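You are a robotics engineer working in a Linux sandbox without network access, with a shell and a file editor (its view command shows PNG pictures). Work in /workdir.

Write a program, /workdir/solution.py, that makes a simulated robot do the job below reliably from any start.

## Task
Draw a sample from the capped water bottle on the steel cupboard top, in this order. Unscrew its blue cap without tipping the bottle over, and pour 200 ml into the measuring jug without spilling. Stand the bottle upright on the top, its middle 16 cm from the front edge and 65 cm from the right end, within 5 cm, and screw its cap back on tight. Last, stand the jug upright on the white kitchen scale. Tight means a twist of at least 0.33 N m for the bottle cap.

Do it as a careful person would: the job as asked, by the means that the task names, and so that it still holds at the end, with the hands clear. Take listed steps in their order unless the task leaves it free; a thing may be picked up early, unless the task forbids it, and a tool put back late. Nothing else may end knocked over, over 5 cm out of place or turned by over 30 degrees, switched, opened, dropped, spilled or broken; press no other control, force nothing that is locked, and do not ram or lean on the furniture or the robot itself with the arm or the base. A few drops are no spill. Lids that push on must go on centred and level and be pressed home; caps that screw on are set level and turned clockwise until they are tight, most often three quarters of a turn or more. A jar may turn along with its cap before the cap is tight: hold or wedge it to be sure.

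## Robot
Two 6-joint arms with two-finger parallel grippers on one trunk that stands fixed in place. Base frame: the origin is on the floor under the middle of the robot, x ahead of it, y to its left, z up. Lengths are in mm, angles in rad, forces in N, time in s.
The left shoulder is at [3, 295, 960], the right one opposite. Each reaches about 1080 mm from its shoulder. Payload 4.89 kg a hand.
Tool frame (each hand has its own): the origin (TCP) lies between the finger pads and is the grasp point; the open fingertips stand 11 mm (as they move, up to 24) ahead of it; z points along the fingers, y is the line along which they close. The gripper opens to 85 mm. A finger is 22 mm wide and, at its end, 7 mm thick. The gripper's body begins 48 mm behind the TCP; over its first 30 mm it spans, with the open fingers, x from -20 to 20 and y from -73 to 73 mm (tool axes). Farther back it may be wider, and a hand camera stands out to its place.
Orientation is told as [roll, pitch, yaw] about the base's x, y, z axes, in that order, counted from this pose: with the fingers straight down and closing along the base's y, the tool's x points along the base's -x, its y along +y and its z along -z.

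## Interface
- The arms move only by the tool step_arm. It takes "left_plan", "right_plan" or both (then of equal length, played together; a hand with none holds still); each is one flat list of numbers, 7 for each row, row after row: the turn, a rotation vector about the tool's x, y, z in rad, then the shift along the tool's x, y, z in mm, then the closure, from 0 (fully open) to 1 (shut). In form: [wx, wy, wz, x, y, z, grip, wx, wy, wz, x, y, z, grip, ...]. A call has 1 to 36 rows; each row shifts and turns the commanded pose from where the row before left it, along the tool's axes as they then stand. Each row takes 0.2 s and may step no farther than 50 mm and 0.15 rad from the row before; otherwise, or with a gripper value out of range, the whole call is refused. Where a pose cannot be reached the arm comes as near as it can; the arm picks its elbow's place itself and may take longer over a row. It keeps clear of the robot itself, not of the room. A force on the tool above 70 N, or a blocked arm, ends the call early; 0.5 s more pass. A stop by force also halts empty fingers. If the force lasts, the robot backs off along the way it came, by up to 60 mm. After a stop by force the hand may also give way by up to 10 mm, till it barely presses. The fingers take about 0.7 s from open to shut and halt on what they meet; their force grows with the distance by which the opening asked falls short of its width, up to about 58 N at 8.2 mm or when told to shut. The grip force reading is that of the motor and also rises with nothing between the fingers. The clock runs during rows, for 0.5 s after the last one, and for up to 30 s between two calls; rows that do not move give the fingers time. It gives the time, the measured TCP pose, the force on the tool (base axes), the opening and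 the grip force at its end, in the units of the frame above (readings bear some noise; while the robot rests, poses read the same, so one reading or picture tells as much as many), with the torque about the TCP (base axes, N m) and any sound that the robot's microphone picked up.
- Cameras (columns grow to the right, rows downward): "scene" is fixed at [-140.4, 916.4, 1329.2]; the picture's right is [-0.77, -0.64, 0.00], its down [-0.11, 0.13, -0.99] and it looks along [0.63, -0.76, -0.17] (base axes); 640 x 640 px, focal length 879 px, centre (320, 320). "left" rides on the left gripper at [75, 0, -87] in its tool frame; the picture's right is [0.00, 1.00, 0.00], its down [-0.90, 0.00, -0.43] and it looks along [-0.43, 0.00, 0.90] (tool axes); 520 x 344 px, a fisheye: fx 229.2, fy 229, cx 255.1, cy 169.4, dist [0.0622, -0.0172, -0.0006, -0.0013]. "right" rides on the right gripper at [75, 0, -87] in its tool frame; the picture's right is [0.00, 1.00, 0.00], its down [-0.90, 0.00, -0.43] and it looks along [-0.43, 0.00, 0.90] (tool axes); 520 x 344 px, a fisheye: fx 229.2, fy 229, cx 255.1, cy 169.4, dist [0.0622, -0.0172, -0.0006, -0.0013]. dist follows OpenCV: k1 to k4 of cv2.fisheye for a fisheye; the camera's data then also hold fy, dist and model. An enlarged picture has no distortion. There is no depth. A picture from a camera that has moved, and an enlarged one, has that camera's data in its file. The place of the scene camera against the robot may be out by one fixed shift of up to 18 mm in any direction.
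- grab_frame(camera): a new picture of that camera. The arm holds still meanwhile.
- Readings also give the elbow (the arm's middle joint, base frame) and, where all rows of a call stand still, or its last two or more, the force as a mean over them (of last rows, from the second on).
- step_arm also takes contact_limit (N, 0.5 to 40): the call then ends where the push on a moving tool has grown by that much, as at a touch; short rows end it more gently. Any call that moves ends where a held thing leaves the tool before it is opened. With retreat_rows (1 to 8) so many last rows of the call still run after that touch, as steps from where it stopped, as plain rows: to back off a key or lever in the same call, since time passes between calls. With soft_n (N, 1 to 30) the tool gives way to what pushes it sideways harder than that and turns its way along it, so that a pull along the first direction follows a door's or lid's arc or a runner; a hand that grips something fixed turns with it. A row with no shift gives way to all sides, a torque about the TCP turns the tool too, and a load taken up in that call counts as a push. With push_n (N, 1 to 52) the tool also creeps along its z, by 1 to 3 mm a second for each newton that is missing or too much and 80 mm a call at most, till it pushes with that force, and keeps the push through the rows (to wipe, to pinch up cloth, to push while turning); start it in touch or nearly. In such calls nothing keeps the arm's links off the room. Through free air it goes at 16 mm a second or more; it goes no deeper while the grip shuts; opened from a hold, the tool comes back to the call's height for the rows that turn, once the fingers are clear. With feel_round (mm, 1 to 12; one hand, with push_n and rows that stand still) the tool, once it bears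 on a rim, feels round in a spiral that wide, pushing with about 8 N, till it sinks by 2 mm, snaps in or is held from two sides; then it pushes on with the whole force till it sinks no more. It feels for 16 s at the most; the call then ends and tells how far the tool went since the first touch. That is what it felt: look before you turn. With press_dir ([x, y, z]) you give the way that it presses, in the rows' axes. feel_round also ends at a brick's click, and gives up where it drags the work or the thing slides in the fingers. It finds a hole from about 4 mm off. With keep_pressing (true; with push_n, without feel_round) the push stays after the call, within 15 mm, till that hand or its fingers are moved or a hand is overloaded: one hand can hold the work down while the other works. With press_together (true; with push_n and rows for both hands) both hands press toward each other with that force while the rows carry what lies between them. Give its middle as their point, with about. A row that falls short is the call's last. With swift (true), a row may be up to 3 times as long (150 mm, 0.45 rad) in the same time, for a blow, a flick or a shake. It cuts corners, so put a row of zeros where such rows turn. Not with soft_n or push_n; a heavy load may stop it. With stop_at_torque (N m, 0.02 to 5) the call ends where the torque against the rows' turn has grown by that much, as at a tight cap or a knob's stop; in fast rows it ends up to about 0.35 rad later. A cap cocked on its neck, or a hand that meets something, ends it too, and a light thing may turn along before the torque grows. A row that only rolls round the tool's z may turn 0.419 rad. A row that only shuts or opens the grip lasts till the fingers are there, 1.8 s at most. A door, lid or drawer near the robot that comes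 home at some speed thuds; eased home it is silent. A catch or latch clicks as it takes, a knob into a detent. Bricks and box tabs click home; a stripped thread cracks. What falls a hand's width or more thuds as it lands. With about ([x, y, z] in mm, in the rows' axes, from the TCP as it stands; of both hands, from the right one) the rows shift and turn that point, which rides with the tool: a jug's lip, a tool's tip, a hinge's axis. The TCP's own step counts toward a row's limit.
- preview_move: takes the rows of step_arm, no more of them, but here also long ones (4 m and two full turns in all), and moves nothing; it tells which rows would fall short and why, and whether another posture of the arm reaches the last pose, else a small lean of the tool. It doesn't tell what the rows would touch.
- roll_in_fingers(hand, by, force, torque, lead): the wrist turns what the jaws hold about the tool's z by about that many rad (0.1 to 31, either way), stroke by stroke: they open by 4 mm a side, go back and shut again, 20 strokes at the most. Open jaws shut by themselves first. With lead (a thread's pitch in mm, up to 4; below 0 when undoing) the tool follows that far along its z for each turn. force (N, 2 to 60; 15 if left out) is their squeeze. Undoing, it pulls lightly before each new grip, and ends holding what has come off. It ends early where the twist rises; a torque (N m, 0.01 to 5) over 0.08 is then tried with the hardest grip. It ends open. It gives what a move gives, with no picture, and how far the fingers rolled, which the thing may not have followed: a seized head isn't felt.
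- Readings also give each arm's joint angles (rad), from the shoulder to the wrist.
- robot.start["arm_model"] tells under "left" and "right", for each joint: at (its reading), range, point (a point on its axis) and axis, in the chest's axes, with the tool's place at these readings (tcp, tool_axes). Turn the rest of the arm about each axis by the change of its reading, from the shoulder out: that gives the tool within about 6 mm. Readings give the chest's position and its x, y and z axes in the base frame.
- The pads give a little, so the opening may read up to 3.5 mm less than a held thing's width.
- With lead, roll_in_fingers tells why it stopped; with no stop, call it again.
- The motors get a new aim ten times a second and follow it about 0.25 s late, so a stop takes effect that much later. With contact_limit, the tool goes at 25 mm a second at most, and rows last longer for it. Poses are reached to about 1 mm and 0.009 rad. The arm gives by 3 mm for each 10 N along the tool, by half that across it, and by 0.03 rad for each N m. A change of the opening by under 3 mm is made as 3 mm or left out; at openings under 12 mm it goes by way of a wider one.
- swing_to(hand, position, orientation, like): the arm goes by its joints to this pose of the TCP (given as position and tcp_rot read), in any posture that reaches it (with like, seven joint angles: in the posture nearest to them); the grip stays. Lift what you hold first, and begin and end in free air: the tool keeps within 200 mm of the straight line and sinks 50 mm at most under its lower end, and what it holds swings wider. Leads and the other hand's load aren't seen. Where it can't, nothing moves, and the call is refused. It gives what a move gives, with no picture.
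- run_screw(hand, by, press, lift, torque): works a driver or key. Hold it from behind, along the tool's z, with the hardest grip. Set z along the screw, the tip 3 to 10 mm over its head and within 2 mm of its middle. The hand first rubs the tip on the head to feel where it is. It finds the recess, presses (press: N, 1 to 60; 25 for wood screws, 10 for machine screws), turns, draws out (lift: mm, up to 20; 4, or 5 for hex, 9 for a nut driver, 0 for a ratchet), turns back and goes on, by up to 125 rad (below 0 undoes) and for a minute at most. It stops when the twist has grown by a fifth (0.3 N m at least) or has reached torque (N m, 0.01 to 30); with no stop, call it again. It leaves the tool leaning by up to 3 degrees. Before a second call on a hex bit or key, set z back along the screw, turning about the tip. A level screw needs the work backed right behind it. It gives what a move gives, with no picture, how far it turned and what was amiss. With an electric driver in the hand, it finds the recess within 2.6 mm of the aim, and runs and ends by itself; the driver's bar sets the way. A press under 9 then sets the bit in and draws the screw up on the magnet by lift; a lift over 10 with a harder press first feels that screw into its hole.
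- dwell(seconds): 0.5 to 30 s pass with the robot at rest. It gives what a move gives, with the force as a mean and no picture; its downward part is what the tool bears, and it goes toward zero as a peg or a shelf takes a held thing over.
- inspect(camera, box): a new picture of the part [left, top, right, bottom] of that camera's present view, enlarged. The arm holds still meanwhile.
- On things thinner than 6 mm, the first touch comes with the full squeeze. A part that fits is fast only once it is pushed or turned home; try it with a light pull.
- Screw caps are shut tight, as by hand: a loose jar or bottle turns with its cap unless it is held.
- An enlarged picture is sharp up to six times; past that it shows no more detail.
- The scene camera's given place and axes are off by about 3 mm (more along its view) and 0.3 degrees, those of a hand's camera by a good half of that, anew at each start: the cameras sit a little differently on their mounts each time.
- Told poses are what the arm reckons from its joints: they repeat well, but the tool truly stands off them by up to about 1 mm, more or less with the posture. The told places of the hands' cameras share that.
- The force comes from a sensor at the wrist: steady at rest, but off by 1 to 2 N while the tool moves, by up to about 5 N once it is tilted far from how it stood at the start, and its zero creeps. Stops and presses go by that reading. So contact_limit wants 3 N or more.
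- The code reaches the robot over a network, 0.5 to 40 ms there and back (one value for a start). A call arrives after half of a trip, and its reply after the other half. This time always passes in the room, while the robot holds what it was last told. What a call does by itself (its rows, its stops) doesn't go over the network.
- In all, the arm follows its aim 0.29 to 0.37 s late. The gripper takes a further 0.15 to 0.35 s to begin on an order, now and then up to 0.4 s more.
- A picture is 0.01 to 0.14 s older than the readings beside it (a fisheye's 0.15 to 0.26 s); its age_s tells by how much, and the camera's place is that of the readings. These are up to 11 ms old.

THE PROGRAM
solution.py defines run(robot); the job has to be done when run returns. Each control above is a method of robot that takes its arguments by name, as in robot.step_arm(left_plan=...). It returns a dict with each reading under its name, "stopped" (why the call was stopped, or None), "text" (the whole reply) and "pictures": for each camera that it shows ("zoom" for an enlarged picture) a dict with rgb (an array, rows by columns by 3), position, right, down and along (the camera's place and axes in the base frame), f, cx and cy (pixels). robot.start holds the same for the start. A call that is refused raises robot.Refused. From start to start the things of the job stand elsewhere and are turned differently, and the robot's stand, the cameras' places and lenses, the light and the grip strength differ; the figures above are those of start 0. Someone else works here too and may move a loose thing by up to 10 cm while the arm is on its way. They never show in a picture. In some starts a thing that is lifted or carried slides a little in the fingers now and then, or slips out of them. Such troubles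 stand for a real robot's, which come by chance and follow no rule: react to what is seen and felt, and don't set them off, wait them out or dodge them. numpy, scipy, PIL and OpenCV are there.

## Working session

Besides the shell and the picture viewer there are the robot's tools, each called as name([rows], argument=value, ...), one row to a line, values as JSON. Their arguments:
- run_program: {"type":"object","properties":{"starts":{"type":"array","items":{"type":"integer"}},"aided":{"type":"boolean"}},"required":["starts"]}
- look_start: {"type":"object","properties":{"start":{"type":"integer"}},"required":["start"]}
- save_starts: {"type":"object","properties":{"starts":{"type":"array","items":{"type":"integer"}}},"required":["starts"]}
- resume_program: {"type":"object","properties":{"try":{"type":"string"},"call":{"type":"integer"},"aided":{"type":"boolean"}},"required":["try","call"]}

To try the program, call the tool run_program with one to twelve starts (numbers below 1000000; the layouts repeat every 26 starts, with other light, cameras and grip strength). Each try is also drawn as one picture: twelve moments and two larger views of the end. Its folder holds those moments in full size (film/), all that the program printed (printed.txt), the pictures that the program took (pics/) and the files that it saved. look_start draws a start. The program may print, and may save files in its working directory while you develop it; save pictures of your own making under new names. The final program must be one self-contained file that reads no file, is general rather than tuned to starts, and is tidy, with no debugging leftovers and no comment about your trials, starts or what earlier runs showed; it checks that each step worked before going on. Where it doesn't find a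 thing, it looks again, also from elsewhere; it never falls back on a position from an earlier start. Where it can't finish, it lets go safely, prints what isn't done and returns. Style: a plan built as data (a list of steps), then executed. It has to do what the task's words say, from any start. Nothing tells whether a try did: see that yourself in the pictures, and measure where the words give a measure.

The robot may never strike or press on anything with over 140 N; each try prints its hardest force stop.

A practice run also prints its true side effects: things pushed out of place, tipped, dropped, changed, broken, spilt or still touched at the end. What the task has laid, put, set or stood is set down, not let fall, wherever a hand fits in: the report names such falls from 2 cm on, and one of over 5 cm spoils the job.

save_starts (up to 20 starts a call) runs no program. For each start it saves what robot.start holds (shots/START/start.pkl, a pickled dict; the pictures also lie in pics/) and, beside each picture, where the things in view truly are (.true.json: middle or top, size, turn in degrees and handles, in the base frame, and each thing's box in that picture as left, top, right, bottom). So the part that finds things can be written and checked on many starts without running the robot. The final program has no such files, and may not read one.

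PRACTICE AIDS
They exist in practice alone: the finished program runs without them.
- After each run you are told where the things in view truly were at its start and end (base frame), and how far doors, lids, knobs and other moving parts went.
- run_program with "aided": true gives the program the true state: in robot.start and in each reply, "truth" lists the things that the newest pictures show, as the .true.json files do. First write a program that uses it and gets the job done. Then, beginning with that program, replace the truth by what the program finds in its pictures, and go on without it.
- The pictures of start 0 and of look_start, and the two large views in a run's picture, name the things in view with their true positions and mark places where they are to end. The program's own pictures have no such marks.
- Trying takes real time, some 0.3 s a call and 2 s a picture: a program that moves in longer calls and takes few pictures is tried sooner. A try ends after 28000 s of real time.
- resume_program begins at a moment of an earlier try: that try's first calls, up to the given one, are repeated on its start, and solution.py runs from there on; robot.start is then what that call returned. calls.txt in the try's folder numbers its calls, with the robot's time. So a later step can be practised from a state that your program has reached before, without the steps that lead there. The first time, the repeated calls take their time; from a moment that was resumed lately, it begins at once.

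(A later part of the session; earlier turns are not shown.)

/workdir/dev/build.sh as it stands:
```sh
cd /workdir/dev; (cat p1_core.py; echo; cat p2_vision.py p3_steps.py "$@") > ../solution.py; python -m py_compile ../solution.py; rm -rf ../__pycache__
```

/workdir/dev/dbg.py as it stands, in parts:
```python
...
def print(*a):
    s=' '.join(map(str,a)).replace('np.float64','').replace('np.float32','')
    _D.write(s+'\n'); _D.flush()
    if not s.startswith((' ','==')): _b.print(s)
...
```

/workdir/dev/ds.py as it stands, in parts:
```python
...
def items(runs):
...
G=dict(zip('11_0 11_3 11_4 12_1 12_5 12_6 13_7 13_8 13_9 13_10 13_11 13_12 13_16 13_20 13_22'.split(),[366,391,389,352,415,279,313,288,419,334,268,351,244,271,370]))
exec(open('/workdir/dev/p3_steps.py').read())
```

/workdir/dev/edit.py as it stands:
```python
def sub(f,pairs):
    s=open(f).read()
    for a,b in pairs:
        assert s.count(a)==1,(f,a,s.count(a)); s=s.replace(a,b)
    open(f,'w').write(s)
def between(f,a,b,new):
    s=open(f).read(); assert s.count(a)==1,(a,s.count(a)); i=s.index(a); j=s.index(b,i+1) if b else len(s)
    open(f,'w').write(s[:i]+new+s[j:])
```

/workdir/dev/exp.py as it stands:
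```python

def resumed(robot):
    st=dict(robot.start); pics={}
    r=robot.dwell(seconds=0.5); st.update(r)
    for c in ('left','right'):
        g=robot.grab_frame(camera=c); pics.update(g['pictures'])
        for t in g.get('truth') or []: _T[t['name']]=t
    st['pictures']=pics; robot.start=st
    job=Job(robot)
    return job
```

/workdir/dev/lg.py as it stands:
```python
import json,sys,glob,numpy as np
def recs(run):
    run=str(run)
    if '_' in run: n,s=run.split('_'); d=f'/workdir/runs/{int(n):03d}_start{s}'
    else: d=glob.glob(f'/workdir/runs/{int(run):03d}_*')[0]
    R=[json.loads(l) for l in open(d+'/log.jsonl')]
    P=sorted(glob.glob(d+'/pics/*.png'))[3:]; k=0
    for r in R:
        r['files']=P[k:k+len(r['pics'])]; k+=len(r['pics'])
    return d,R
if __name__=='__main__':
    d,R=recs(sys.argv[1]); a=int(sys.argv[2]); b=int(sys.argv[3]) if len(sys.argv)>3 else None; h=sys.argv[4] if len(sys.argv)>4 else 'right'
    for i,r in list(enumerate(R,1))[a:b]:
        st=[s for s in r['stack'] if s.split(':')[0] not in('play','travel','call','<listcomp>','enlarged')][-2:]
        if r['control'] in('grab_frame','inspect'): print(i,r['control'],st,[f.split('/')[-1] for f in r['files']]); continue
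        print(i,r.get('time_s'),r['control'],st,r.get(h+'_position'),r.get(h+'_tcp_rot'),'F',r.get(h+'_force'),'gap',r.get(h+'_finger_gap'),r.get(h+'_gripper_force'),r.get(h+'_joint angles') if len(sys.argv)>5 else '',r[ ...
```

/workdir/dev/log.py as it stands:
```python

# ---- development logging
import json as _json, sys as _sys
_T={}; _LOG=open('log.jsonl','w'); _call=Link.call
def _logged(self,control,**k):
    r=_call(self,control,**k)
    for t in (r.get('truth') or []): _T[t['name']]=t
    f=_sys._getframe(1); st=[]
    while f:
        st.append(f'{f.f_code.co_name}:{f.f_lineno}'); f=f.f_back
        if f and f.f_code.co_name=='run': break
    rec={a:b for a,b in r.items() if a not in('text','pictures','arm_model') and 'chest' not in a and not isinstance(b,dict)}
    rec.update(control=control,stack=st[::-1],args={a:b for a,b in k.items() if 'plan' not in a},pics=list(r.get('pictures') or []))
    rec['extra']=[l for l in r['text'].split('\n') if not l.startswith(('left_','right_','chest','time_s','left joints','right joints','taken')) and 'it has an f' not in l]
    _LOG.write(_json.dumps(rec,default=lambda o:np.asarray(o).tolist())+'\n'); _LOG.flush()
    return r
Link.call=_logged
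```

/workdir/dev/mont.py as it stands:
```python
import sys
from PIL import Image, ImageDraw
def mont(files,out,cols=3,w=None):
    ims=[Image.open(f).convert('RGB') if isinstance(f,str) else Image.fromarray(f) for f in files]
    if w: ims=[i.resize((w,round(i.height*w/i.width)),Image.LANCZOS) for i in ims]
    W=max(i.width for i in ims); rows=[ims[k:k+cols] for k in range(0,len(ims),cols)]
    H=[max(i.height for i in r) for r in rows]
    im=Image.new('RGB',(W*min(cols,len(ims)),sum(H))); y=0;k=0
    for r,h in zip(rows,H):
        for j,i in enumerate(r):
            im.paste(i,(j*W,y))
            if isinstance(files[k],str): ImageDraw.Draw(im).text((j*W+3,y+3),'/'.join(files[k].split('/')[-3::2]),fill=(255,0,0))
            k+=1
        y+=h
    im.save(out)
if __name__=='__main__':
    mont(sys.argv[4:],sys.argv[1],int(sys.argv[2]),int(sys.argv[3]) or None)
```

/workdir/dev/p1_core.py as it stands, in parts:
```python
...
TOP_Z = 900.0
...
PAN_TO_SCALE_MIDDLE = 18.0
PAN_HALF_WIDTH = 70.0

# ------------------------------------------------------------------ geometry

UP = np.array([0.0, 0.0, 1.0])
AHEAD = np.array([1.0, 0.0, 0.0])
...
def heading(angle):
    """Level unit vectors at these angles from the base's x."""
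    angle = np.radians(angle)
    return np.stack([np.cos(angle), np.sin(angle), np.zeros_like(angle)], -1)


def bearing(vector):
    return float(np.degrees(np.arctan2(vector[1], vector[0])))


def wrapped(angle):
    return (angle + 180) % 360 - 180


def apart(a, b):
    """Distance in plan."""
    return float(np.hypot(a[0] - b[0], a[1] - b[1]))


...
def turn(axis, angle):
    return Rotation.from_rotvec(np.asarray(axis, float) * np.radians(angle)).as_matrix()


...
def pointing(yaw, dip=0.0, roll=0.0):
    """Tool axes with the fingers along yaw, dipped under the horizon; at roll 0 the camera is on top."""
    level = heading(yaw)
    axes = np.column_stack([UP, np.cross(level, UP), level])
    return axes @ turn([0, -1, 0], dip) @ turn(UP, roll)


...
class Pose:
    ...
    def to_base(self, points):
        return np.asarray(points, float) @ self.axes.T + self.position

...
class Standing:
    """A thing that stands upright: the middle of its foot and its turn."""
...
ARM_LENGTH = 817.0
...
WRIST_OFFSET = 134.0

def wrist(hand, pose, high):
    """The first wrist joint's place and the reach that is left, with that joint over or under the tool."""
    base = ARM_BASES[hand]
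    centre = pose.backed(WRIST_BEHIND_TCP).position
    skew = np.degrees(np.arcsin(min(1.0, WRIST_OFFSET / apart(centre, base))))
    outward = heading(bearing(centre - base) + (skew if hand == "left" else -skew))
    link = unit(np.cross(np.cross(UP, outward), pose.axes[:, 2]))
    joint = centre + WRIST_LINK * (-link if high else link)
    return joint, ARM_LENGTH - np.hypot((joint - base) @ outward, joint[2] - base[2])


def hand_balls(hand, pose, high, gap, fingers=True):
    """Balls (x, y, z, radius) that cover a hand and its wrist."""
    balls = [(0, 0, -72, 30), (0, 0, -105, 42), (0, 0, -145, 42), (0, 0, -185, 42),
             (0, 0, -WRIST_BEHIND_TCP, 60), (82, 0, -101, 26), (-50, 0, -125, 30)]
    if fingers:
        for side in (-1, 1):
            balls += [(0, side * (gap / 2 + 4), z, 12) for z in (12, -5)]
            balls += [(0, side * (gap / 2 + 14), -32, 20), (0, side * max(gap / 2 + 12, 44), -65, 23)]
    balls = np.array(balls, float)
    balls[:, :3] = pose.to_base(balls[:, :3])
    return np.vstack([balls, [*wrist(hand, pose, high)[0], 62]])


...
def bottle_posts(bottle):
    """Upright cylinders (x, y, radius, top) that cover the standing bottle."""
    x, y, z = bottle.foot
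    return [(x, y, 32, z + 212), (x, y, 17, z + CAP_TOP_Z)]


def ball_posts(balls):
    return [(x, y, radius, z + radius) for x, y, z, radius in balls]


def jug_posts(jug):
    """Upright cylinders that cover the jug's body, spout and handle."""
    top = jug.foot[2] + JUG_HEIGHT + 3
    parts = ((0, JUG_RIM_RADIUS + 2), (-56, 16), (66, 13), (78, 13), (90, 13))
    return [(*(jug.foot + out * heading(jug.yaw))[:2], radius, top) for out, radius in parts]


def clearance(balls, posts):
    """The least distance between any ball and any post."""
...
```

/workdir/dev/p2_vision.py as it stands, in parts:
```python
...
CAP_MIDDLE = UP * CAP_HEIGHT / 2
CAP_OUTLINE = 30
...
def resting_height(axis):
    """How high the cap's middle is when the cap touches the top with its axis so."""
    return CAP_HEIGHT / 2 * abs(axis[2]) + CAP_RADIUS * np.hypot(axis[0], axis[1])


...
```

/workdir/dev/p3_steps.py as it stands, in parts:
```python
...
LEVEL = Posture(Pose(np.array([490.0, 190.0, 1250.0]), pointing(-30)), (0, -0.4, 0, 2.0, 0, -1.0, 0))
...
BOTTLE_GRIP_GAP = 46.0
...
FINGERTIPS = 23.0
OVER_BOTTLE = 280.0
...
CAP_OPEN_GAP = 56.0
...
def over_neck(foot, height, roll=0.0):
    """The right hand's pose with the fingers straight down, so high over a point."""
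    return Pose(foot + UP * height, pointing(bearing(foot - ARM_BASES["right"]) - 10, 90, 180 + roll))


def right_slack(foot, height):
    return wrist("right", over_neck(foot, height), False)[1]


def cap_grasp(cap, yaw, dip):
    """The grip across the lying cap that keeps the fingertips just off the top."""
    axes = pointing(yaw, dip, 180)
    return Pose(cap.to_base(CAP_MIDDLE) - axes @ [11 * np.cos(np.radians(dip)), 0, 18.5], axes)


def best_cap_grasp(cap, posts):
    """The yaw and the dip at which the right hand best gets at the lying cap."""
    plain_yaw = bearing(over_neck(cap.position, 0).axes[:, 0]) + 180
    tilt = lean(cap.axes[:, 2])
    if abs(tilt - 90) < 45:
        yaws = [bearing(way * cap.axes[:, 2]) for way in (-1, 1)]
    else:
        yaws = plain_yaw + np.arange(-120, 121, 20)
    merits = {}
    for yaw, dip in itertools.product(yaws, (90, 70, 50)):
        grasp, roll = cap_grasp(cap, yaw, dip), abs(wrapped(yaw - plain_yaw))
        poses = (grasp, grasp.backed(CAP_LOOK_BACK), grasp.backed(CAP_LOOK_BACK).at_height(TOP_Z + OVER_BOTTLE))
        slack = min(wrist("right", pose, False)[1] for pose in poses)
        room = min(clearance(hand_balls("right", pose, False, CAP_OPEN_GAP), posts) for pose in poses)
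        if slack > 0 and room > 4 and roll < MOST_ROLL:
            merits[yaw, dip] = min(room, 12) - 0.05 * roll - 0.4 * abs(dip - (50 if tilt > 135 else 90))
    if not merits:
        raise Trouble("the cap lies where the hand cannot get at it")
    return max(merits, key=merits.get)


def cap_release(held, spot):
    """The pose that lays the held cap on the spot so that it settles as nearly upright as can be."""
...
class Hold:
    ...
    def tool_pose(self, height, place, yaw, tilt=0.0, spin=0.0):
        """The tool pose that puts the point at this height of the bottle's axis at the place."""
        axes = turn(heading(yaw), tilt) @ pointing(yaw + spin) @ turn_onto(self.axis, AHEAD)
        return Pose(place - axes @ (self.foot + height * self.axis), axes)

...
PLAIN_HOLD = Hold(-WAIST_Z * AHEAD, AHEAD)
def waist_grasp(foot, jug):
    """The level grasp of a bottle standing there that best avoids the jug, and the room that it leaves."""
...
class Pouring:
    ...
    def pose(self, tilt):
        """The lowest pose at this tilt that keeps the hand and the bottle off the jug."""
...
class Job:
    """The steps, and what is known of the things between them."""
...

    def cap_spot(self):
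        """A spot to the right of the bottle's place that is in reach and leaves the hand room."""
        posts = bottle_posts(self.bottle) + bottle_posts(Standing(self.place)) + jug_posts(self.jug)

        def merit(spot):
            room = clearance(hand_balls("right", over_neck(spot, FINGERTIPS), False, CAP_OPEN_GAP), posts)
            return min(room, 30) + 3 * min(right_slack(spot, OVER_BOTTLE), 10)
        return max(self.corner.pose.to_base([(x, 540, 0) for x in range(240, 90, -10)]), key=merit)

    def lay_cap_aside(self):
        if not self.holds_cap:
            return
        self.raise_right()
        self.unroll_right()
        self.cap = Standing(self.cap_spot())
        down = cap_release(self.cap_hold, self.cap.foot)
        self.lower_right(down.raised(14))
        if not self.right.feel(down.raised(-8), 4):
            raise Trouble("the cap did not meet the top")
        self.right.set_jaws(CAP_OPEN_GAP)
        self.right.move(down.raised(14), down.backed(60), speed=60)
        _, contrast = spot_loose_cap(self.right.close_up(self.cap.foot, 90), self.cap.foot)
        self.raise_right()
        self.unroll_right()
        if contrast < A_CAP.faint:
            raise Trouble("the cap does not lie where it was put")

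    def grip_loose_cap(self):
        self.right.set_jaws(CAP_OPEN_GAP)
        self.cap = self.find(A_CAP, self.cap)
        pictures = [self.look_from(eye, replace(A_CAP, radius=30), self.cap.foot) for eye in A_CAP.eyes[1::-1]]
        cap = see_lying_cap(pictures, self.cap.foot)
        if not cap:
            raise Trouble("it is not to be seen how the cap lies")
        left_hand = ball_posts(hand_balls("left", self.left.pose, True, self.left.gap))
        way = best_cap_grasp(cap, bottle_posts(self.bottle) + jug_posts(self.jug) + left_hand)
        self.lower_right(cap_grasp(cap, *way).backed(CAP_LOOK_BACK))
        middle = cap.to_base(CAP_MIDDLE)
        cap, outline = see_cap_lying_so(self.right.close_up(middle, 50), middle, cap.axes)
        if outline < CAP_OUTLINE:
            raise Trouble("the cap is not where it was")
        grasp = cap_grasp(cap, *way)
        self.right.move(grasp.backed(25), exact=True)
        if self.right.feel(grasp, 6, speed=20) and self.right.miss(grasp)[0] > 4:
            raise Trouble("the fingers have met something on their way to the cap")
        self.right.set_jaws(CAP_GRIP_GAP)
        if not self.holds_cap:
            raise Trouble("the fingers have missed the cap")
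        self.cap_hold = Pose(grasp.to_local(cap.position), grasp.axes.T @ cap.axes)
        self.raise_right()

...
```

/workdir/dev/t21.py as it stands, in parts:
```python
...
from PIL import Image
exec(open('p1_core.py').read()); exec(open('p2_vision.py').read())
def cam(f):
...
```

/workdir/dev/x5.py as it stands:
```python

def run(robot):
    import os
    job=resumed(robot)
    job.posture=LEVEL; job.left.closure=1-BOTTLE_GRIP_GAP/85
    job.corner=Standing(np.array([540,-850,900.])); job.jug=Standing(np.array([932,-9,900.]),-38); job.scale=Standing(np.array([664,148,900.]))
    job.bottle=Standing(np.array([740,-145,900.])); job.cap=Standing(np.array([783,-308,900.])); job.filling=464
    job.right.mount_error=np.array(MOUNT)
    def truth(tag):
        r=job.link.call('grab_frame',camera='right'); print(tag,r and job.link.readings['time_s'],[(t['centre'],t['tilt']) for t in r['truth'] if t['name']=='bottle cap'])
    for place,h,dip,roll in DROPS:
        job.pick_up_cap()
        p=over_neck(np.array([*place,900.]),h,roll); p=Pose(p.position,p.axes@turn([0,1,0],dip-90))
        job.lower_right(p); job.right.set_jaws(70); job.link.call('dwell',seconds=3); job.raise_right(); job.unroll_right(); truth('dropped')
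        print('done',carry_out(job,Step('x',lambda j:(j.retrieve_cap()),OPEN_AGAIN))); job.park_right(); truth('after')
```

View /tmp/a.png

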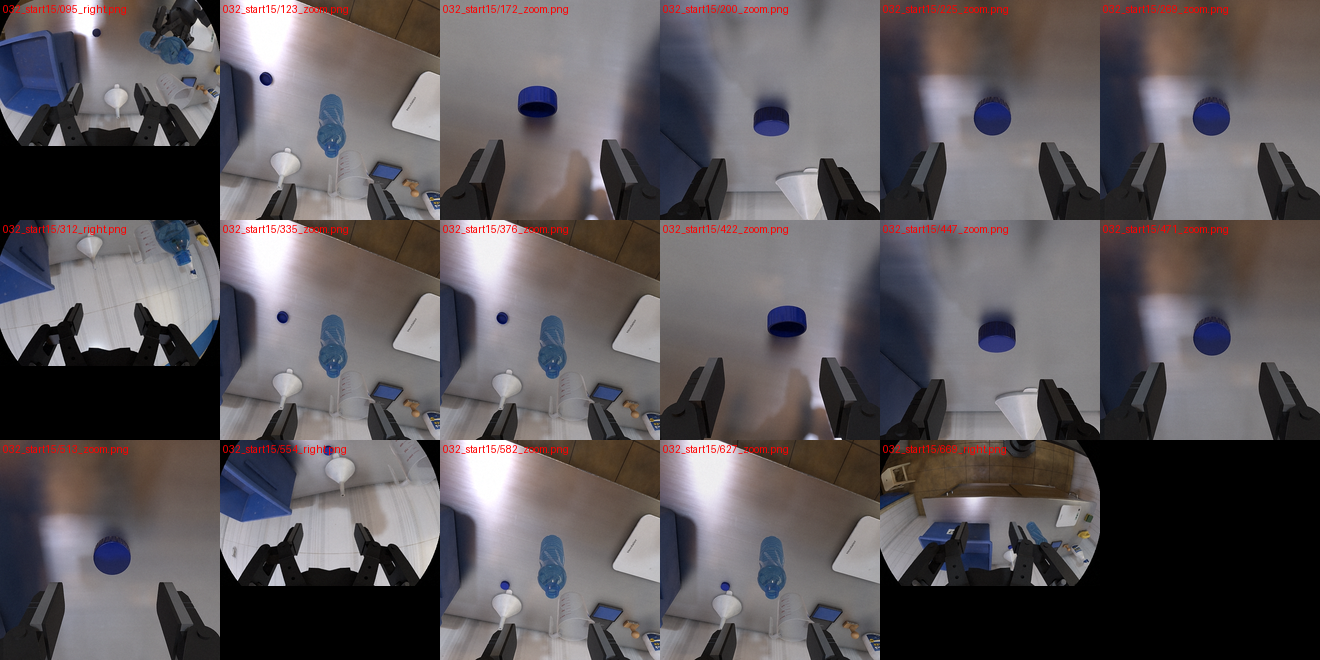

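```bash
cd /workdir/dev; sed -i "s/\[3:\]; k=0/; P=P[3:] if '000_' in P[0] else P; k=0/" lg.py; python - <<'EOF'
import lg
from mont import mont
d,R=lg.recs('32_15')
n=len(sum((r['files'] for r in R),[]))
import glob
P=sorted(glob.glob(d+'/pics/*.png')); print(n,len(P))
k=2
out=[]
for i,r in enumerate(R,1):
    f=P[k:k+len(r['pics'])]; k+=len(r['pics'])
    if f and any('grip_loose' in s for s in r['stack']) and not any('look_from' in s for s in r['stack']): out+=f
mont(out,'/tmp/a.png',6,220)
EOF
python lg.py 32_15 462 471 right 1 | cut -c1-330
```

```text
130 132
463 inspect ['close_up:442', '_count:1691'] ['564_zoom.png']
464 970.0 step_arm ['move:405', '_count:1691'] [880.1, -269.2, 1197.1] [0.002, -0.195, 0.018] F [-0.1, 0.9, -0.2] gap 56.3 0.1 [0.021, 0.958, 0.0, 0.044, 1.197, 1.571, 0.003] ['right hand out of reach, approached as far as the arm can: row 6 (row 6: joint 3 at its end (1 is at the shoulder); short by 16.0 mm and 0.017 rad)']
465 971.0 step_arm ['move:410', '_count:1691'] [895.7, -267.7, 1179.4] [0.0, -0.344, -0.002] F [0.5, 0.2, -0.1] gap 56.3 0.0 [0.024, 0.731, 0.0, 0.59, 1.665, 1.58, 0.024] []
466 974.3 step_arm ['move:405', '_count:1691'] [896.5, -267.1, 986.1] [0.0, -0.347, -0.002] F [0.5, 0.9, -0.5] gap 56.3 0.1 [0.026, 0.731, 0.0, 1.091, 2.168, 1.58, 0.026] []
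467 inspect ['close_up:442', '_count:1691'] ['566_zoom.png']
468 975.4 step_arm ['move:405', '_count:1691'] [910.0, -267.4, 948.7] [0.0, -0.347, -0.002] F [-0.1, 1.1, 0.1] gap 56.3 0.0 [0.024, 0.792, 0.0, 1.079, 2.218, 1.58, 0.024] []
469 977.1 step_arm ['feel:417', '_count:1691'] [917.2, -267.0, 950.6] [-0.002, -0.367, -0.002] F [0.4, 1.2, -0.8] gap 56.3 0.1 [0.024, 0.803, 0.0, 1.065, 2.236, 1.581, 0.024] ['the right forearm leant on something, up to 58 N', 'hardest press of base, trunk or arm so far: 46 N', 'stops so far: 1', 'stopped in row 6 (right hand):
470 977.9 step_arm ['set_jaws:372', '_count:1691'] [917.2, -267.0, 950.7] [-0.002, -0.368, -0.002] F [0.5, 1.0, -0.7] gap 56.3 0.2 [0.024, 0.803, 0.0, 1.065, 2.236, 1.581, 0.024] ['the right forearm leant on something, up to 14 N', 'hardest press of base, trunk or arm so far: 46 N', 'stops so far: 1']
471 979.4 step_arm ['raise_right:1099', '_count:1691'] [917.1, -267.6, 973.0] [0.0, -0.365, -0.001] F [0.3, 1.1, -1.0] gap 56.3 0.0 [0.024, 0.787, 0.0, 1.033, 2.183, 1.581, 0.024] ['the right forearm leant on something, up to 12 N', 'hardest press of base, trunk or arm so far: 46 N', 'stops so far: 1']
```

View /tmp/a.png

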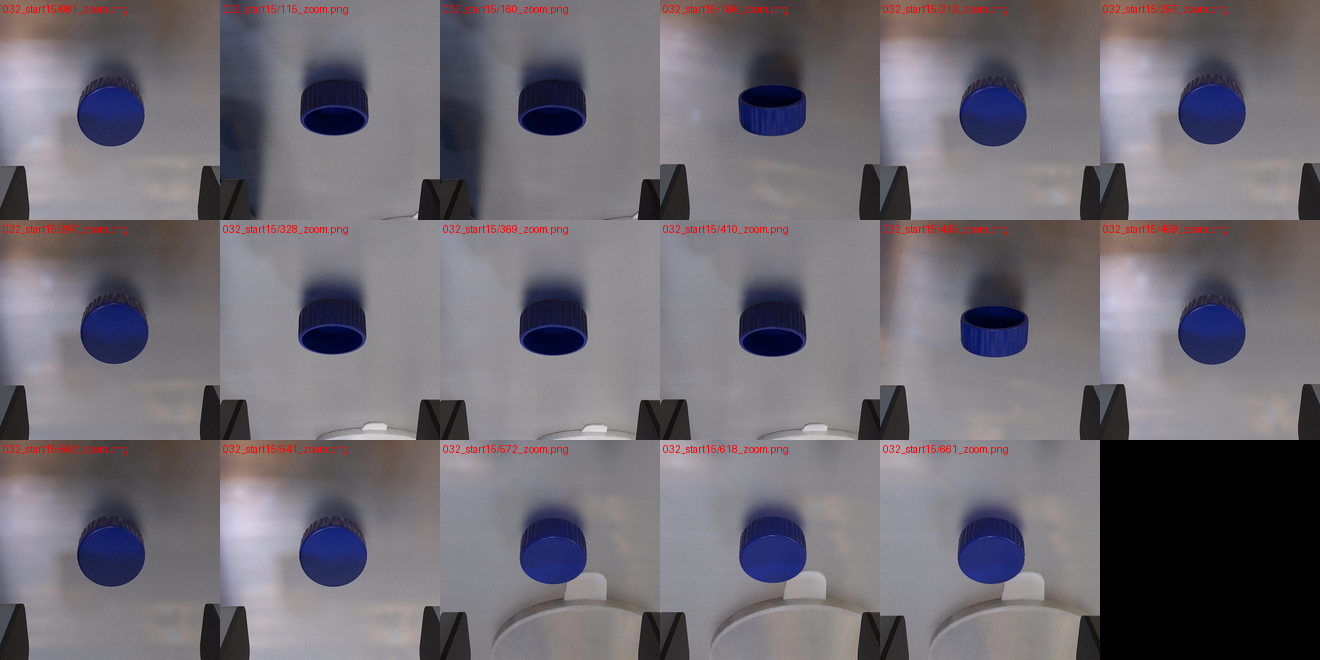

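```bash
cd /workdir/dev; cat > /tmp/e.py <<'EOF'
import sys; sys.path.insert(0,'/workdir/dev')
from edit import *
sub('p1_core.py',[
('''def wrist(hand, pose, high):
    """The first wrist joint's place and the reach that is left, with that joint over or under the tool."""
''','''def wrist(hand, pose, high):
    """The two ends of the first wrist joint and the reach that is left, with that joint over or under the tool."""
'''),
('''    skew = np.degrees(np.arcsin(min(1.0, WRIST_OFFSET / apart(centre, base))))
    outward = heading(bearing(centre - base) + (skew if hand == "left" else -skew))
''','''    offset = WRIST_OFFSET if hand == "left" else -WRIST_OFFSET
    outward = heading(bearing(centre - base) + np.degrees(np.arcsin(np.clip(offset / apart(centre, base), -1, 1))))
'''),
('''    return joint, ARM_LENGTH - np.hypot((joint - base) @ outward, joint[2] - base[2])
''','''    slack = ARM_LENGTH - np.hypot((joint - base) @ outward, joint[2] - base[2])
    return (joint, joint + offset * np.cross(UP, outward)), slack
'''),
("    return np.vstack([balls, [*wrist(hand, pose, high)[0], 62]])\n","    return np.vstack([balls, *([*end, 62] for end in wrist(hand, pose, high)[0])])\n"),
('''def jug_posts(jug):''','''def crate_posts(corner):
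    """Upright cylinders that cover the right end of the top, which the crate takes up."""
    spots = corner.pose.to_base([(x, y, 0) for x in range(195, 450, 30) for y in range(50, 411, 30)])
    return [(x, y, 30, TOP_Z + CRATE_HEIGHT) for x, y, _ in spots]


def jug_posts(jug):'''),
("PAN_HALF_WIDTH = 70.0\n","PAN_HALF_WIDTH = 70.0\nCRATE_HEIGHT = 180.0\n"),
])
sub('p3_steps.py',[
("        if outline < CAP_OUTLINE:\n","        if outline < CAP_OUTLINE / 3:\n"),
("""        left_hand = ball_posts(hand_balls("left", self.left.pose, True, self.left.gap))
        way = best_cap_grasp(cap, bottle_posts(self.bottle) + jug_posts(self.jug) + left_hand)
""","""        left_hand = ball_posts(hand_balls("left", self.left.pose, True, self.left.gap))
        way = best_cap_grasp(cap, bottle_posts(self.bottle) + jug_posts(self.jug) + crate_posts(self.corner) + left_hand)
"""),
])
EOF
python /tmp/e.py; cat > t22.py <<'EOF'
for f in ('p1_core.py','p2_vision.py','p3_steps.py'): exec(open(f).read())
corner=Standing(np.array([540,-800,900.])); b=Standing(np.array([703,-150,900.])); jug=Standing(np.array([930,0,900.]),0)
left=PLAIN_HOLD.tool_pose(0,b.foot,-30)
for name,axes,L in (('upright',np.eye(3),left),('upright, left away',np.eye(3),LEVEL.pose),('down',turn(AHEAD,180),LEVEL.pose),('edge',pointing(100),LEVEL.pose)):
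    posts=bottle_posts(b)+jug_posts(jug)+crate_posts(corner)+ball_posts(hand_balls('left',L,True,48))
    print(name)
    for x in range(1060,559,-40):
        s=''
        for y in range(100,-441,-30):
            cap=Pose(np.array([x,y,900+resting_height(axes[:,2])])-axes@CAP_MIDDLE,axes)
            try: s+=' %d'%(best_cap_grasp(cap,posts)[1]//10)
            except Trouble: s+=' .'
        print('%4d'%x,s)
for cx in (540,590):
  for cy in (-750,-800,-850):
    corner=Standing(np.array([cx,cy,900.]))
    for db in ((0,0),(20,-20),(-20,-20)):
        b=Standing(corner.foot+[160+db[0],650+db[1],0]); left=PLAIN_HOLD.tool_pose(0,b.foot,-30)
        j=Job.__new__(Job); j.corner=corner; j.bottle=b; j.jug=jug; spot=j.cap_spot()
        posts=bottle_posts(b)+jug_posts(jug)+crate_posts(corner)+ball_posts(hand_balls('left',left,True,48))
        out=[]
        for d in ((0,0),(6,-6),(6,6),(-6,6)):
            cap=Pose(spot+[*d,0],np.eye(3)); w=best_cap_grasp(cap,posts); out.append((round(wrapped(w[0])),w[1],round(clearance(hand_balls('right',cap_grasp(cap,*w),False,56),posts))))
        print(cx,cy,db,spot,out)
EOF
python t22.py
```

```text
upright
1060  . . . . . . . . . . . . . . . . . . .
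1020  . . . . . . . . . . . . . . . . . . .
 980  . . . . . . . . . . . . . . . . . . .
 940  . . . . . . . . . . . . . . . . . . .
 900  . . . . . . . . . . . . . . . . . . .
 860  . . . . . . . . . . 5 5 5 5 . . . . .
 820  . . . . . . . . . 7 . 9 9 9 7 . . . .
 780  . . . . . . . . . 7 7 9 9 9 7 . . . .
 740  . . . . . . . . . . . 7 9 9 7 . . . .
 700  . . . . . . . . . . . 7 9 9 7 5 . . .
 660  . . . . . . . . . . . 7 9 9 9 7 7 7 7
 620  . . . . . . . . . . 5 7 9 9 9 9 9 9 9
 580  . . . . . . . . . 5 7 9 9 9 9 9 9 9 9
upright, left away
1060  . . . . . . . . . . . . . . . . . . .
1020  . . . . . . . . . . . . . . . . . . .
 980  . . . . . . . . . . . . . . . . . . .
 940  . . . . . . . . . . . . . . . . . . .
 900  . . . . . . . . . . . . . . . . . . .
 860  . 5 . . . . . . . . 5 5 5 5 . . . . .
 820  5 5 . 5 . . . . . 7 . 9 9 9 7 . . . .
 780  5 5 5 5 5 5 . . . 7 7 9 9 9 7 . . . .
 740  7 5 5 5 7 5 5 . . . . 9 9 9 7 . . . .
 700  7 7 7 7 7 9 7 . . . 5 7 9 9 7 5 . . .
 660  7 9 7 9 9 9 7 5 5 5 5 9 9 9 9 7 7 7 7
 620  9 9 9 9 9 9 9 9 7 7 9 9 9 9 9 9 9 9 9
 580  9 9 9 9 9 9 9 9 9 9 9 9 9 9 9 9 9 9 9
down
1060  . . . . . . . . . . . . . . . . . . .
1020  . . . . . . . . . . . . . . . . . . .
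 980  . . . . . . . . . . . . . . . . . . .
 940  . . . . . . . . . . . . . . . . . . .
 900  . . . . . . . . . . . . . . . . . . .
 860  . 5 . . . . . . . . 5 5 5 5 . . . . .
 820  5 5 . 5 . . . . . 7 . 5 5 7 7 . . . .
 780  5 5 5 5 5 5 . . . 7 7 5 5 5 7 . . . .
 740  5 5 5 5 5 5 5 . . . . 5 5 5 5 . . . .
 700  5 5 5 5 5 5 5 . . . 5 5 5 5 5 5 . . .
 660  5 5 5 5 5 5 5 5 5 5 5 5 5 5 5 5 5 5 5
 620  5 5 5 5 5 5 5 5 5 5 5 5 5 5 5 5 5 5 5
 580  5 5 5 5 5 5 5 5 5 5 5 5 5 5 5 5 5 5 5
edge
1060  . . . . . . . . . . . . . . . . . . .
1020  . . . . . . . . . . . . . . . . . . .
 980  . . . . . . . . . . . . . . . . . . .
 940  . . . . . . . . . . . . . . . . . . .
 900  . . . . . . . . . . . . . . . . . . .
 860  . . . . . . . . . . . . . . . . . . .
 820  . . . . . . . . . . . 9 9 . 7 . . . .
 780  . . . . . . . . . . . 9 9 . 7 . . . .
 740  . . . . . . . . . . . . . . . . . . .
 700  . . . . . . . . . . . . . . . . . . .
 660  . 9 9 9 9 7 7 . . . . . 9 9 9 9 . . .
 620  9 9 9 9 9 9 9 9 5 . 7 9 9 9 9 9 9 9 9
 580  9 9 9 9 9 9 9 9 9 9 9 9 9 9 9 9 9 9 9
540 -750 (0, 0) [ 780. -210.  900.] [(6, 90, 26), (6, 90, 26), (7, 90, 26), (7, 90, 27)]
540 -750 (20, -20) [ 640. -210.  900.] [(30, 70, 22), (29, 90, 7), (30, 70, 14), (31, 70, 20)]
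540 -750 (-20, -20) [ 760. -210.  900.] [(7, 90, 28), (6, 90, 27), (7, 90, 23), (7, 90, 24)]
540 -800 (0, 0) [ 780. -260.  900.] [(3, 90, 28), (2, 90, 27), (3, 90, 26), (3, 90, 29)]
540 -800 (20, -20) [ 640. -260.  900.] [(25, 70, 18), (25, 90, 6), (46, 70, 21), (26, 70, 18)]
540 -800 (-20, -20) [ 750. -260.  900.] [(3, 90, 25), (2, 90, 27), (3, 90, 19), (4, 90, 18)]
540 -850 (0, 0) [ 780. -310.  900.] [(-1, 90, 30), (-2, 90, 28), (-1, 90, 28), (-1, 90, 29)]
540 -850 (20, -20) [ 640. -310.  900.] [(21, 70, 15), (20, 90, 4), (41, 70, 21), (21, 70, 14)]
540 -850 (-20, -20) [ 740. -310.  900.] [(-1, 90, 21), (-1, 90, 24), (0, 90, 15), (0, 90, 12)]
590 -750 (0, 0) [ 700. -210.  900.] [(28, 90, 14), (8, 90, 13), (28, 90, 8), (29, 90, 8)]
590 -750 (20, -20) [ 690. -210.  900.] [(28, 70, 21), (28, 90, 8), (29, 70, 13), (29, 70, 19)]
590 -750 (-20, -20) [ 800. -210.  900.] [(6, 90, 25), (5, 90, 27), (6, 90, 24), (6, 90, 17)]
590 -800 (0, 0) [ 810. -260.  900.] [(2, 90, 33), (2, 90, 27), (2, 90, 32), (3, 90, 24)]
590 -800 (20, -20) [ 690. -260.  900.] [(24, 70, 18), (24, 90, 6), (45, 70, 21), (25, 70, 17)]
590 -800 (-20, -20) [ 800. -260.  900.] [(2, 90, 24), (2, 90, 27), (3, 90, 18), (3, 90, 19)]
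590 -850 (0, 0) [ 820. -310.  900.] [(-2, 90, 33), (-2, 90, 28), (-1, 90, 29), (-1, 90, 32)]
590 -850 (20, -20) [ 690. -310.  900.] [(20, 70, 14), (19, 70, 17), (40, 70, 20), (21, 70, 13)]
590 -850 (-20, -20) [ 790. -310.  900.] [(-1, 90, 21), (-2, 90, 24), (-1, 90, 16), (-1, 90, 13)]
```

```bash
cd /workdir/dev; cat > /tmp/e.py <<'EOF'
import sys; sys.path.insert(0,'/workdir/dev')
from edit import *
between('p3_steps.py',"    def cap_spot","    def lay_cap_aside",'''    def obstacles(self):
        """What the right hand has to keep clear of near the top."""
        left_hand = ball_posts(hand_balls("left", self.left.pose, True, self.left.gap))
        return bottle_posts(self.bottle) + jug_posts(self.jug) + crate_posts(self.corner) + left_hand

    def cap_spot(self):
        """A spot to the right of the bottle's place that is in reach and leaves the hand room, also later."""
        holding_there = hand_balls("left", waist_grasp(self.place, self.jug)[0], True, BOTTLE_GRIP_GAP)
        posts = self.obstacles() + bottle_posts(Standing(self.place)) + ball_posts(holding_there)

        def merit(spot):
            room = clearance(hand_balls("right", over_neck(spot, FINGERTIPS), False, CAP_OPEN_GAP), posts)
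            return min(room, 25) + 3 * min(right_slack(spot, OVER_BOTTLE), 10)
        spots = [(x, y, 0) for x in range(240, 90, -10) for y in range(540, 470, -10)]
        return max(self.corner.pose.to_base(spots), key=merit)

''')
sub('p3_steps.py',[
("""        left_hand = ball_posts(hand_balls("left", self.left.pose, True, self.left.gap))
        way = best_cap_grasp(cap, bottle_posts(self.bottle) + jug_posts(self.jug) + crate_posts(self.corner) + left_hand)
""","""        way = best_cap_grasp(cap, self.obstacles())
"""),
("- 0.4 * abs(dip - (50 if tilt > 135 else 90))","- abs(dip - (50 if tilt > 135 else 90))"),
])
EOF
python /tmp/e.py; cat > t22.py <<'EOF'
for f in ('p1_core.py','p2_vision.py','p3_steps.py'): exec(open(f).read())
from types import SimpleNamespace as NS
jug=Standing(np.array([930,0,900.]),0)
for cx in (540,590):
  for cy in (-750,-850):
    corner=Standing(np.array([cx,cy,900.]))
    for db in ((0,0),(20,-20),(-20,-20),(40,60),(60,-60),(-40,-60)):
        b=Standing(corner.foot+[160+db[0],650+db[1],0]); left=PLAIN_HOLD.tool_pose(0,b.foot,-30)
        j=Job.__new__(Job); j.corner=corner; j.bottle=b; j.jug=jug; j.left=NS(pose=left,gap=48); spot=j.cap_spot()
        posts=j.obstacles()
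        out=[]
        for d in ((0,0),(6,-6),(6,6),(-6,6)):
            cap=Pose(spot+[*d,0],np.eye(3))
            try: w=best_cap_grasp(cap,posts); out.append((round(wrapped(w[0])),w[1],round(clearance(hand_balls('right',cap_grasp(cap,*w),False,56),posts))))
            except Trouble: out.append(None)
        P=bottle_posts(b)+crate_posts(corner)
        rel=[round(clearance(hand_balls('right',cap_release(Pose(-CAP_MIDDLE@a.T+[0,0,18],a),spot),False,56),P)) for a in (pointing(0,0,0).T@turn(UP,0),pointing(180,0,0),pointing(0,0,0), pointing(0,50,180).T)]
        print(cx,cy,db,spot-corner.foot,out,rel)
EOF
python t22.py
```

```text
540 -750 (0, 0) [230. 540.   0.] [(6, 90, 28), (6, 90, 27), (7, 90, 27), (7, 90, 29)] [13, 18, 13, 18]
540 -750 (20, -20) [120. 500.   0.] [(6, 90, 29), (5, 90, 23), (6, 90, 21), (7, 90, 25)] [48, 53, 48, 53]
540 -750 (-20, -20) [220. 540.   0.] [(7, 90, 28), (6, 90, 27), (7, 90, 23), (7, 90, 24)] [15, 2, 15, 2]
540 -750 (40, 60) [230. 540.   0.] [(6, 90, 28), (6, 90, 27), (7, 90, 27), (7, 90, 29)] [13, 28, 13, 28]
540 -750 (60, -60) [100. 480.   0.] [(5, 90, 27), (4, 90, 18), (5, 90, 21), (5, 90, 29)] [55, 61, 55, 61]
540 -750 (-40, -60) [190. 520.   0.] [(6, 90, 11), (25, 90, 12), (6, 90, 5), (6, 90, 7)] [-4, -21, -4, -21]
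540 -850 (0, 0) [240. 540.   0.] [(-1, 90, 30), (-2, 90, 28), (-1, 90, 28), (-1, 90, 29)] [19, 15, 19, 15]
540 -850 (20, -20) [130. 500.   0.] [(-3, 90, 26), (-4, 90, 21), (-3, 90, 20), (-3, 90, 21)] [44, 50, 44, 50]
540 -850 (-20, -20) [110. 500.   0.] [(-3, 90, 26), (-4, 90, 26), (-3, 90, 18), (-3, 90, 21)] [59, 53, 59, 53]
540 -850 (40, 60) [240. 540.   0.] [(-1, 90, 30), (-2, 90, 28), (-1, 90, 28), (-1, 90, 32)] [19, 35, 19, 35]
540 -850 (60, -60) [100. 480.   0.] [(-5, 90, 20), (14, 90, 26), (-5, 90, 17), (-4, 90, 24)] [59, 67, 59, 67]
540 -850 (-40, -60) [170. 510.   0.] [(-3, 90, 9), None, (-3, 90, 8), None] [-5, -22, -5, -22]
590 -750 (0, 0) [210. 540.   0.] [(6, 90, 25), (5, 90, 27), (6, 90, 24), (6, 90, 17)] [19, 17, 19, 17]
590 -750 (20, -20) [120. 500.   0.] [(5, 90, 28), (4, 90, 24), (5, 90, 21), (5, 90, 24)] [48, 54, 48, 54]
590 -750 (-20, -20) [210. 540.   0.] [(6, 90, 25), (5, 90, 27), (6, 90, 24), (6, 90, 17)] [15, -2, 15, -2]
590 -750 (40, 60) [210. 540.   0.] [(6, 90, 34), (5, 90, 27), (6, 90, 32), (6, 90, 37)] [19, 35, 19, 35]
590 -750 (60, -60) [100. 480.   0.] [(3, 90, 26), (3, 90, 17), (4, 90, 21), (4, 90, 29)] [55, 62, 55, 62]
590 -750 (-40, -60) [190. 520.   0.] [(5, 90, 9), (24, 90, 12), (25, 90, 5), (5, 90, 6)] [-5, -22, -5, -22]
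590 -850 (0, 0) [230. 540.   0.] [(-2, 90, 33), (-2, 90, 28), (-1, 90, 29), (-1, 90, 32)] [22, 12, 22, 12]
590 -850 (20, -20) [130. 500.   0.] [(-4, 90, 26), (-5, 90, 21), (-3, 90, 20), (-3, 90, 21)] [44, 50, 44, 50]
590 -850 (-20, -20) [110. 500.   0.] [(-4, 90, 26), (-4, 90, 25), (-3, 90, 18), (-3, 90, 22)] [59, 52, 59, 52]
590 -850 (40, 60) [230. 540.   0.] [(-2, 90, 33), (-2, 90, 28), (-1, 90, 31), (-1, 90, 36)] [22, 37, 22, 37]
590 -850 (60, -60) [100. 480.   0.] [(-5, 90, 19), (14, 90, 26), (-5, 90, 17), (-5, 90, 24)] [59, 67, 59, 67]
590 -850 (-40, -60) [170. 510.   0.] [(-3, 90, 9), None, (-3, 90, 7), None] [-5, -22, -5, -22]
```

```bash
cd /workdir/dev; sed -i 's/for y in range(540, 470, -10)\]/for y in range(540, 410, -10)]/' p3_steps.py; python t22.py | grep "(-40"; cat > /tmp/x.py <<'EOF'
DROPS=[((780,-290),120,90,0),((700,-300),30,150,160),((660,-330),30,45,-70),((790,-280),200,70,60)]
MOUNT=[-0.7, 1.1, 1.5]
EOF
sh build.sh log.py dbg.py exp.py x5.py /tmp/x.py; python chk.py | tail -3
```

```text
540 -750 (-40, -60) [100. 470.   0.] [(4, 90, 15), (23, 90, 20), (24, 90, 16), (4, 90, 12)] [52, 45, 52, 45]
540 -850 (-40, -60) [100. 470.   0.] [(-6, 90, 11), (13, 90, 17), (14, 90, 11), (15, 90, 12)] [50, 37, 50, 37]
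590 -750 (-40, -60) [100. 470.   0.] [(3, 90, 14), (22, 90, 21), (23, 90, 16), (3, 90, 12)] [52, 44, 52, 44]
590 -850 (-40, -60) [100. 470.   0.] [(14, 90, 19), (13, 90, 17), (14, 90, 11), (14, 90, 12)] [50, 36, 50, 36]
undefined []
unused []
long [1662, 1663, 1664, 1686, 1690, 1691, 1697, 1729, 1733, 1737]
```

resume_program(try="runs/027_start15", call=50, aided=true)

```text
start 15: the program ran to its end; ended at 680 s after 319 calls; force stops 0; side effects: sealed is still touched; picture: runs/033_start15/film.png
truly, at the start (base frame, mm): capped water bottle middle [741.0, -145.0, 1017.0], turned 72.0 degrees; measuring jug middle [943.0, -21.0, 972.0], turned -38.0 degrees; packing cupboard top top [842.0, -150.0, 900.0], turned -90.0 degrees; kitchen scale pan top [665.0, 144.0, 918.0], turned -180.0 degrees
truly, at the end (base frame, mm): capped water bottle middle [739.0, -149.0, 1017.0], turned 78.0 degrees; measuring jug middle [943.0, -21.0, 972.0], turned -38.0 degrees; packing cupboard top top [842.0, -150.0, 900.0], turned -90.0 degrees; kitchen scale pan top [665.0, 144.0, 918.0], turned -180.0 degrees; bottle cap middle [781.0, -311.0, 907.0], turned 93.0 degrees; funnel middle [1008.0, -250.0, 962.0], turned -180.0 degrees; kitchen scale middle [665.0, 162.0, 909.0], turned -180.0 degrees; ink pad middle [978.0, 150.0, 908.0], turned -90.0 degrees; kitchen scale tare button middle [610.0, 248.0, 919.0], slid to -0.0 (shut 0.0, open 2.0)
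truly, parts that move: kitchen scale tare button slides from 0 (shut) to 2 (open) mm: -0 at the start, -0 to -0 on the way, -0 at the end; right packing cupboard sliding door slides from 0 (shut) to 540 (open) mm: 0 at the start, 0 to 0 on the way, 0 at the end
dropped 162.6 [([773.0, -290.0, 907.0], 0)]
done True
after 234.8 [([781.0, -311.0, 907.0], 0)]
dropped 284.2 []
done True
after 450.1 [([780.0, -310.0, 907.0], 0)]
dropped 495.0 [([668.0, -309.0, 907.0], 0)]
done True
after 569.3 [([781.0, -311.0, 907.0], 0)]
dropped 608.1 [([777.0, -288.0, 907.0], 0)]
done True
after 679.6 [([781.0, -311.0, 907.0], 0)]
```

```bash
cd /workdir/dev; cat > ex.py <<'EOF'
import sys,glob,json,re,collections
C=collections.Counter(); E={}
for n in sys.argv[1:]:
  for d in sorted(glob.glob(f'/workdir/runs/{int(n):03d}_*')):
    for i,l in enumerate(open(d+'/log.jsonl'),1):
        r=json.loads(l)
        st=[s.split(':')[0] for s in r['stack'] if s.split(':')[0] not in('carry_out','_count','play','travel','g','run','move','<lambda>','make_safe')]
        for e in r['extra']:
            k=(re.sub(r'-?\d+\.?\d*','#',e)[:75],'/'.join(st[-3:]))
            C[k]+=1; E.setdefault(k,f"{d.split('/')[-1]}:{i}")
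for k,c in sorted(C.items()): print(c,*k,E[k],sep=' | ')
EOF
python ex.py 23 27 33 | cut -c1-210
```

```text
20 | fingers rolled: # | screw_cap_tight/roll_cap | 023_start1:124
20 | fingers rolled: # | unscrew_cap/roll_cap | 023_start1:45
1 | heard: thud | set_jaws | 033_start15:268
2 | stopped in row # (left hand): the force on the tool changed by as much as w | bring_bottle_into_reach/move_bottle/feel | 023_start17:38
20 | stopped in row # (left hand): the force on the tool changed by as much as w | stand_bottle/move_bottle/feel | 023_start1:95
20 | stopped in row # (left hand): the force on the tool changed by as much as w | stand_jug_on_scale/set_jug_down/feel | 023_start1:158
20 | stopped in row # (right hand): the force on the tool changed by as much as  | lay_cap_aside/feel | 023_start1:50
2 | stopped in row # (right hand): the force on the tool changed by as much as  | pick_up_cap/lay_cap_aside/feel | 033_start15:113
4 | stopped in row # (right hand): the force on the tool changed by as much as  | retrieve_cap/lay_cap_aside/feel | 033_start15:45
20 | stopped in row # (right hand): the force on the tool changed by as much as  | set_cap_on/feel | 023_start1:121
20 | stopped: it has come off its thread and is still held | unscrew_cap/roll_cap | 023_start1:45
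20 | stopped: the twist at the wrist rose to the torque asked for | screw_cap_tight/roll_cap | 023_start1:124
20 | strokes: # | screw_cap_tight/roll_cap | 023_start1:124
20 | strokes: # | unscrew_cap/roll_cap | 023_start1:45
```

```bash
cd /workdir/dev; sh build.sh log.py dbg.py; python chk.py | tail -3; cp p3_steps.py p3_steps_v4.py
```

```text
undefined []
unused []
long [1662, 1663, 1664, 1686, 1690, 1691, 1697]
```

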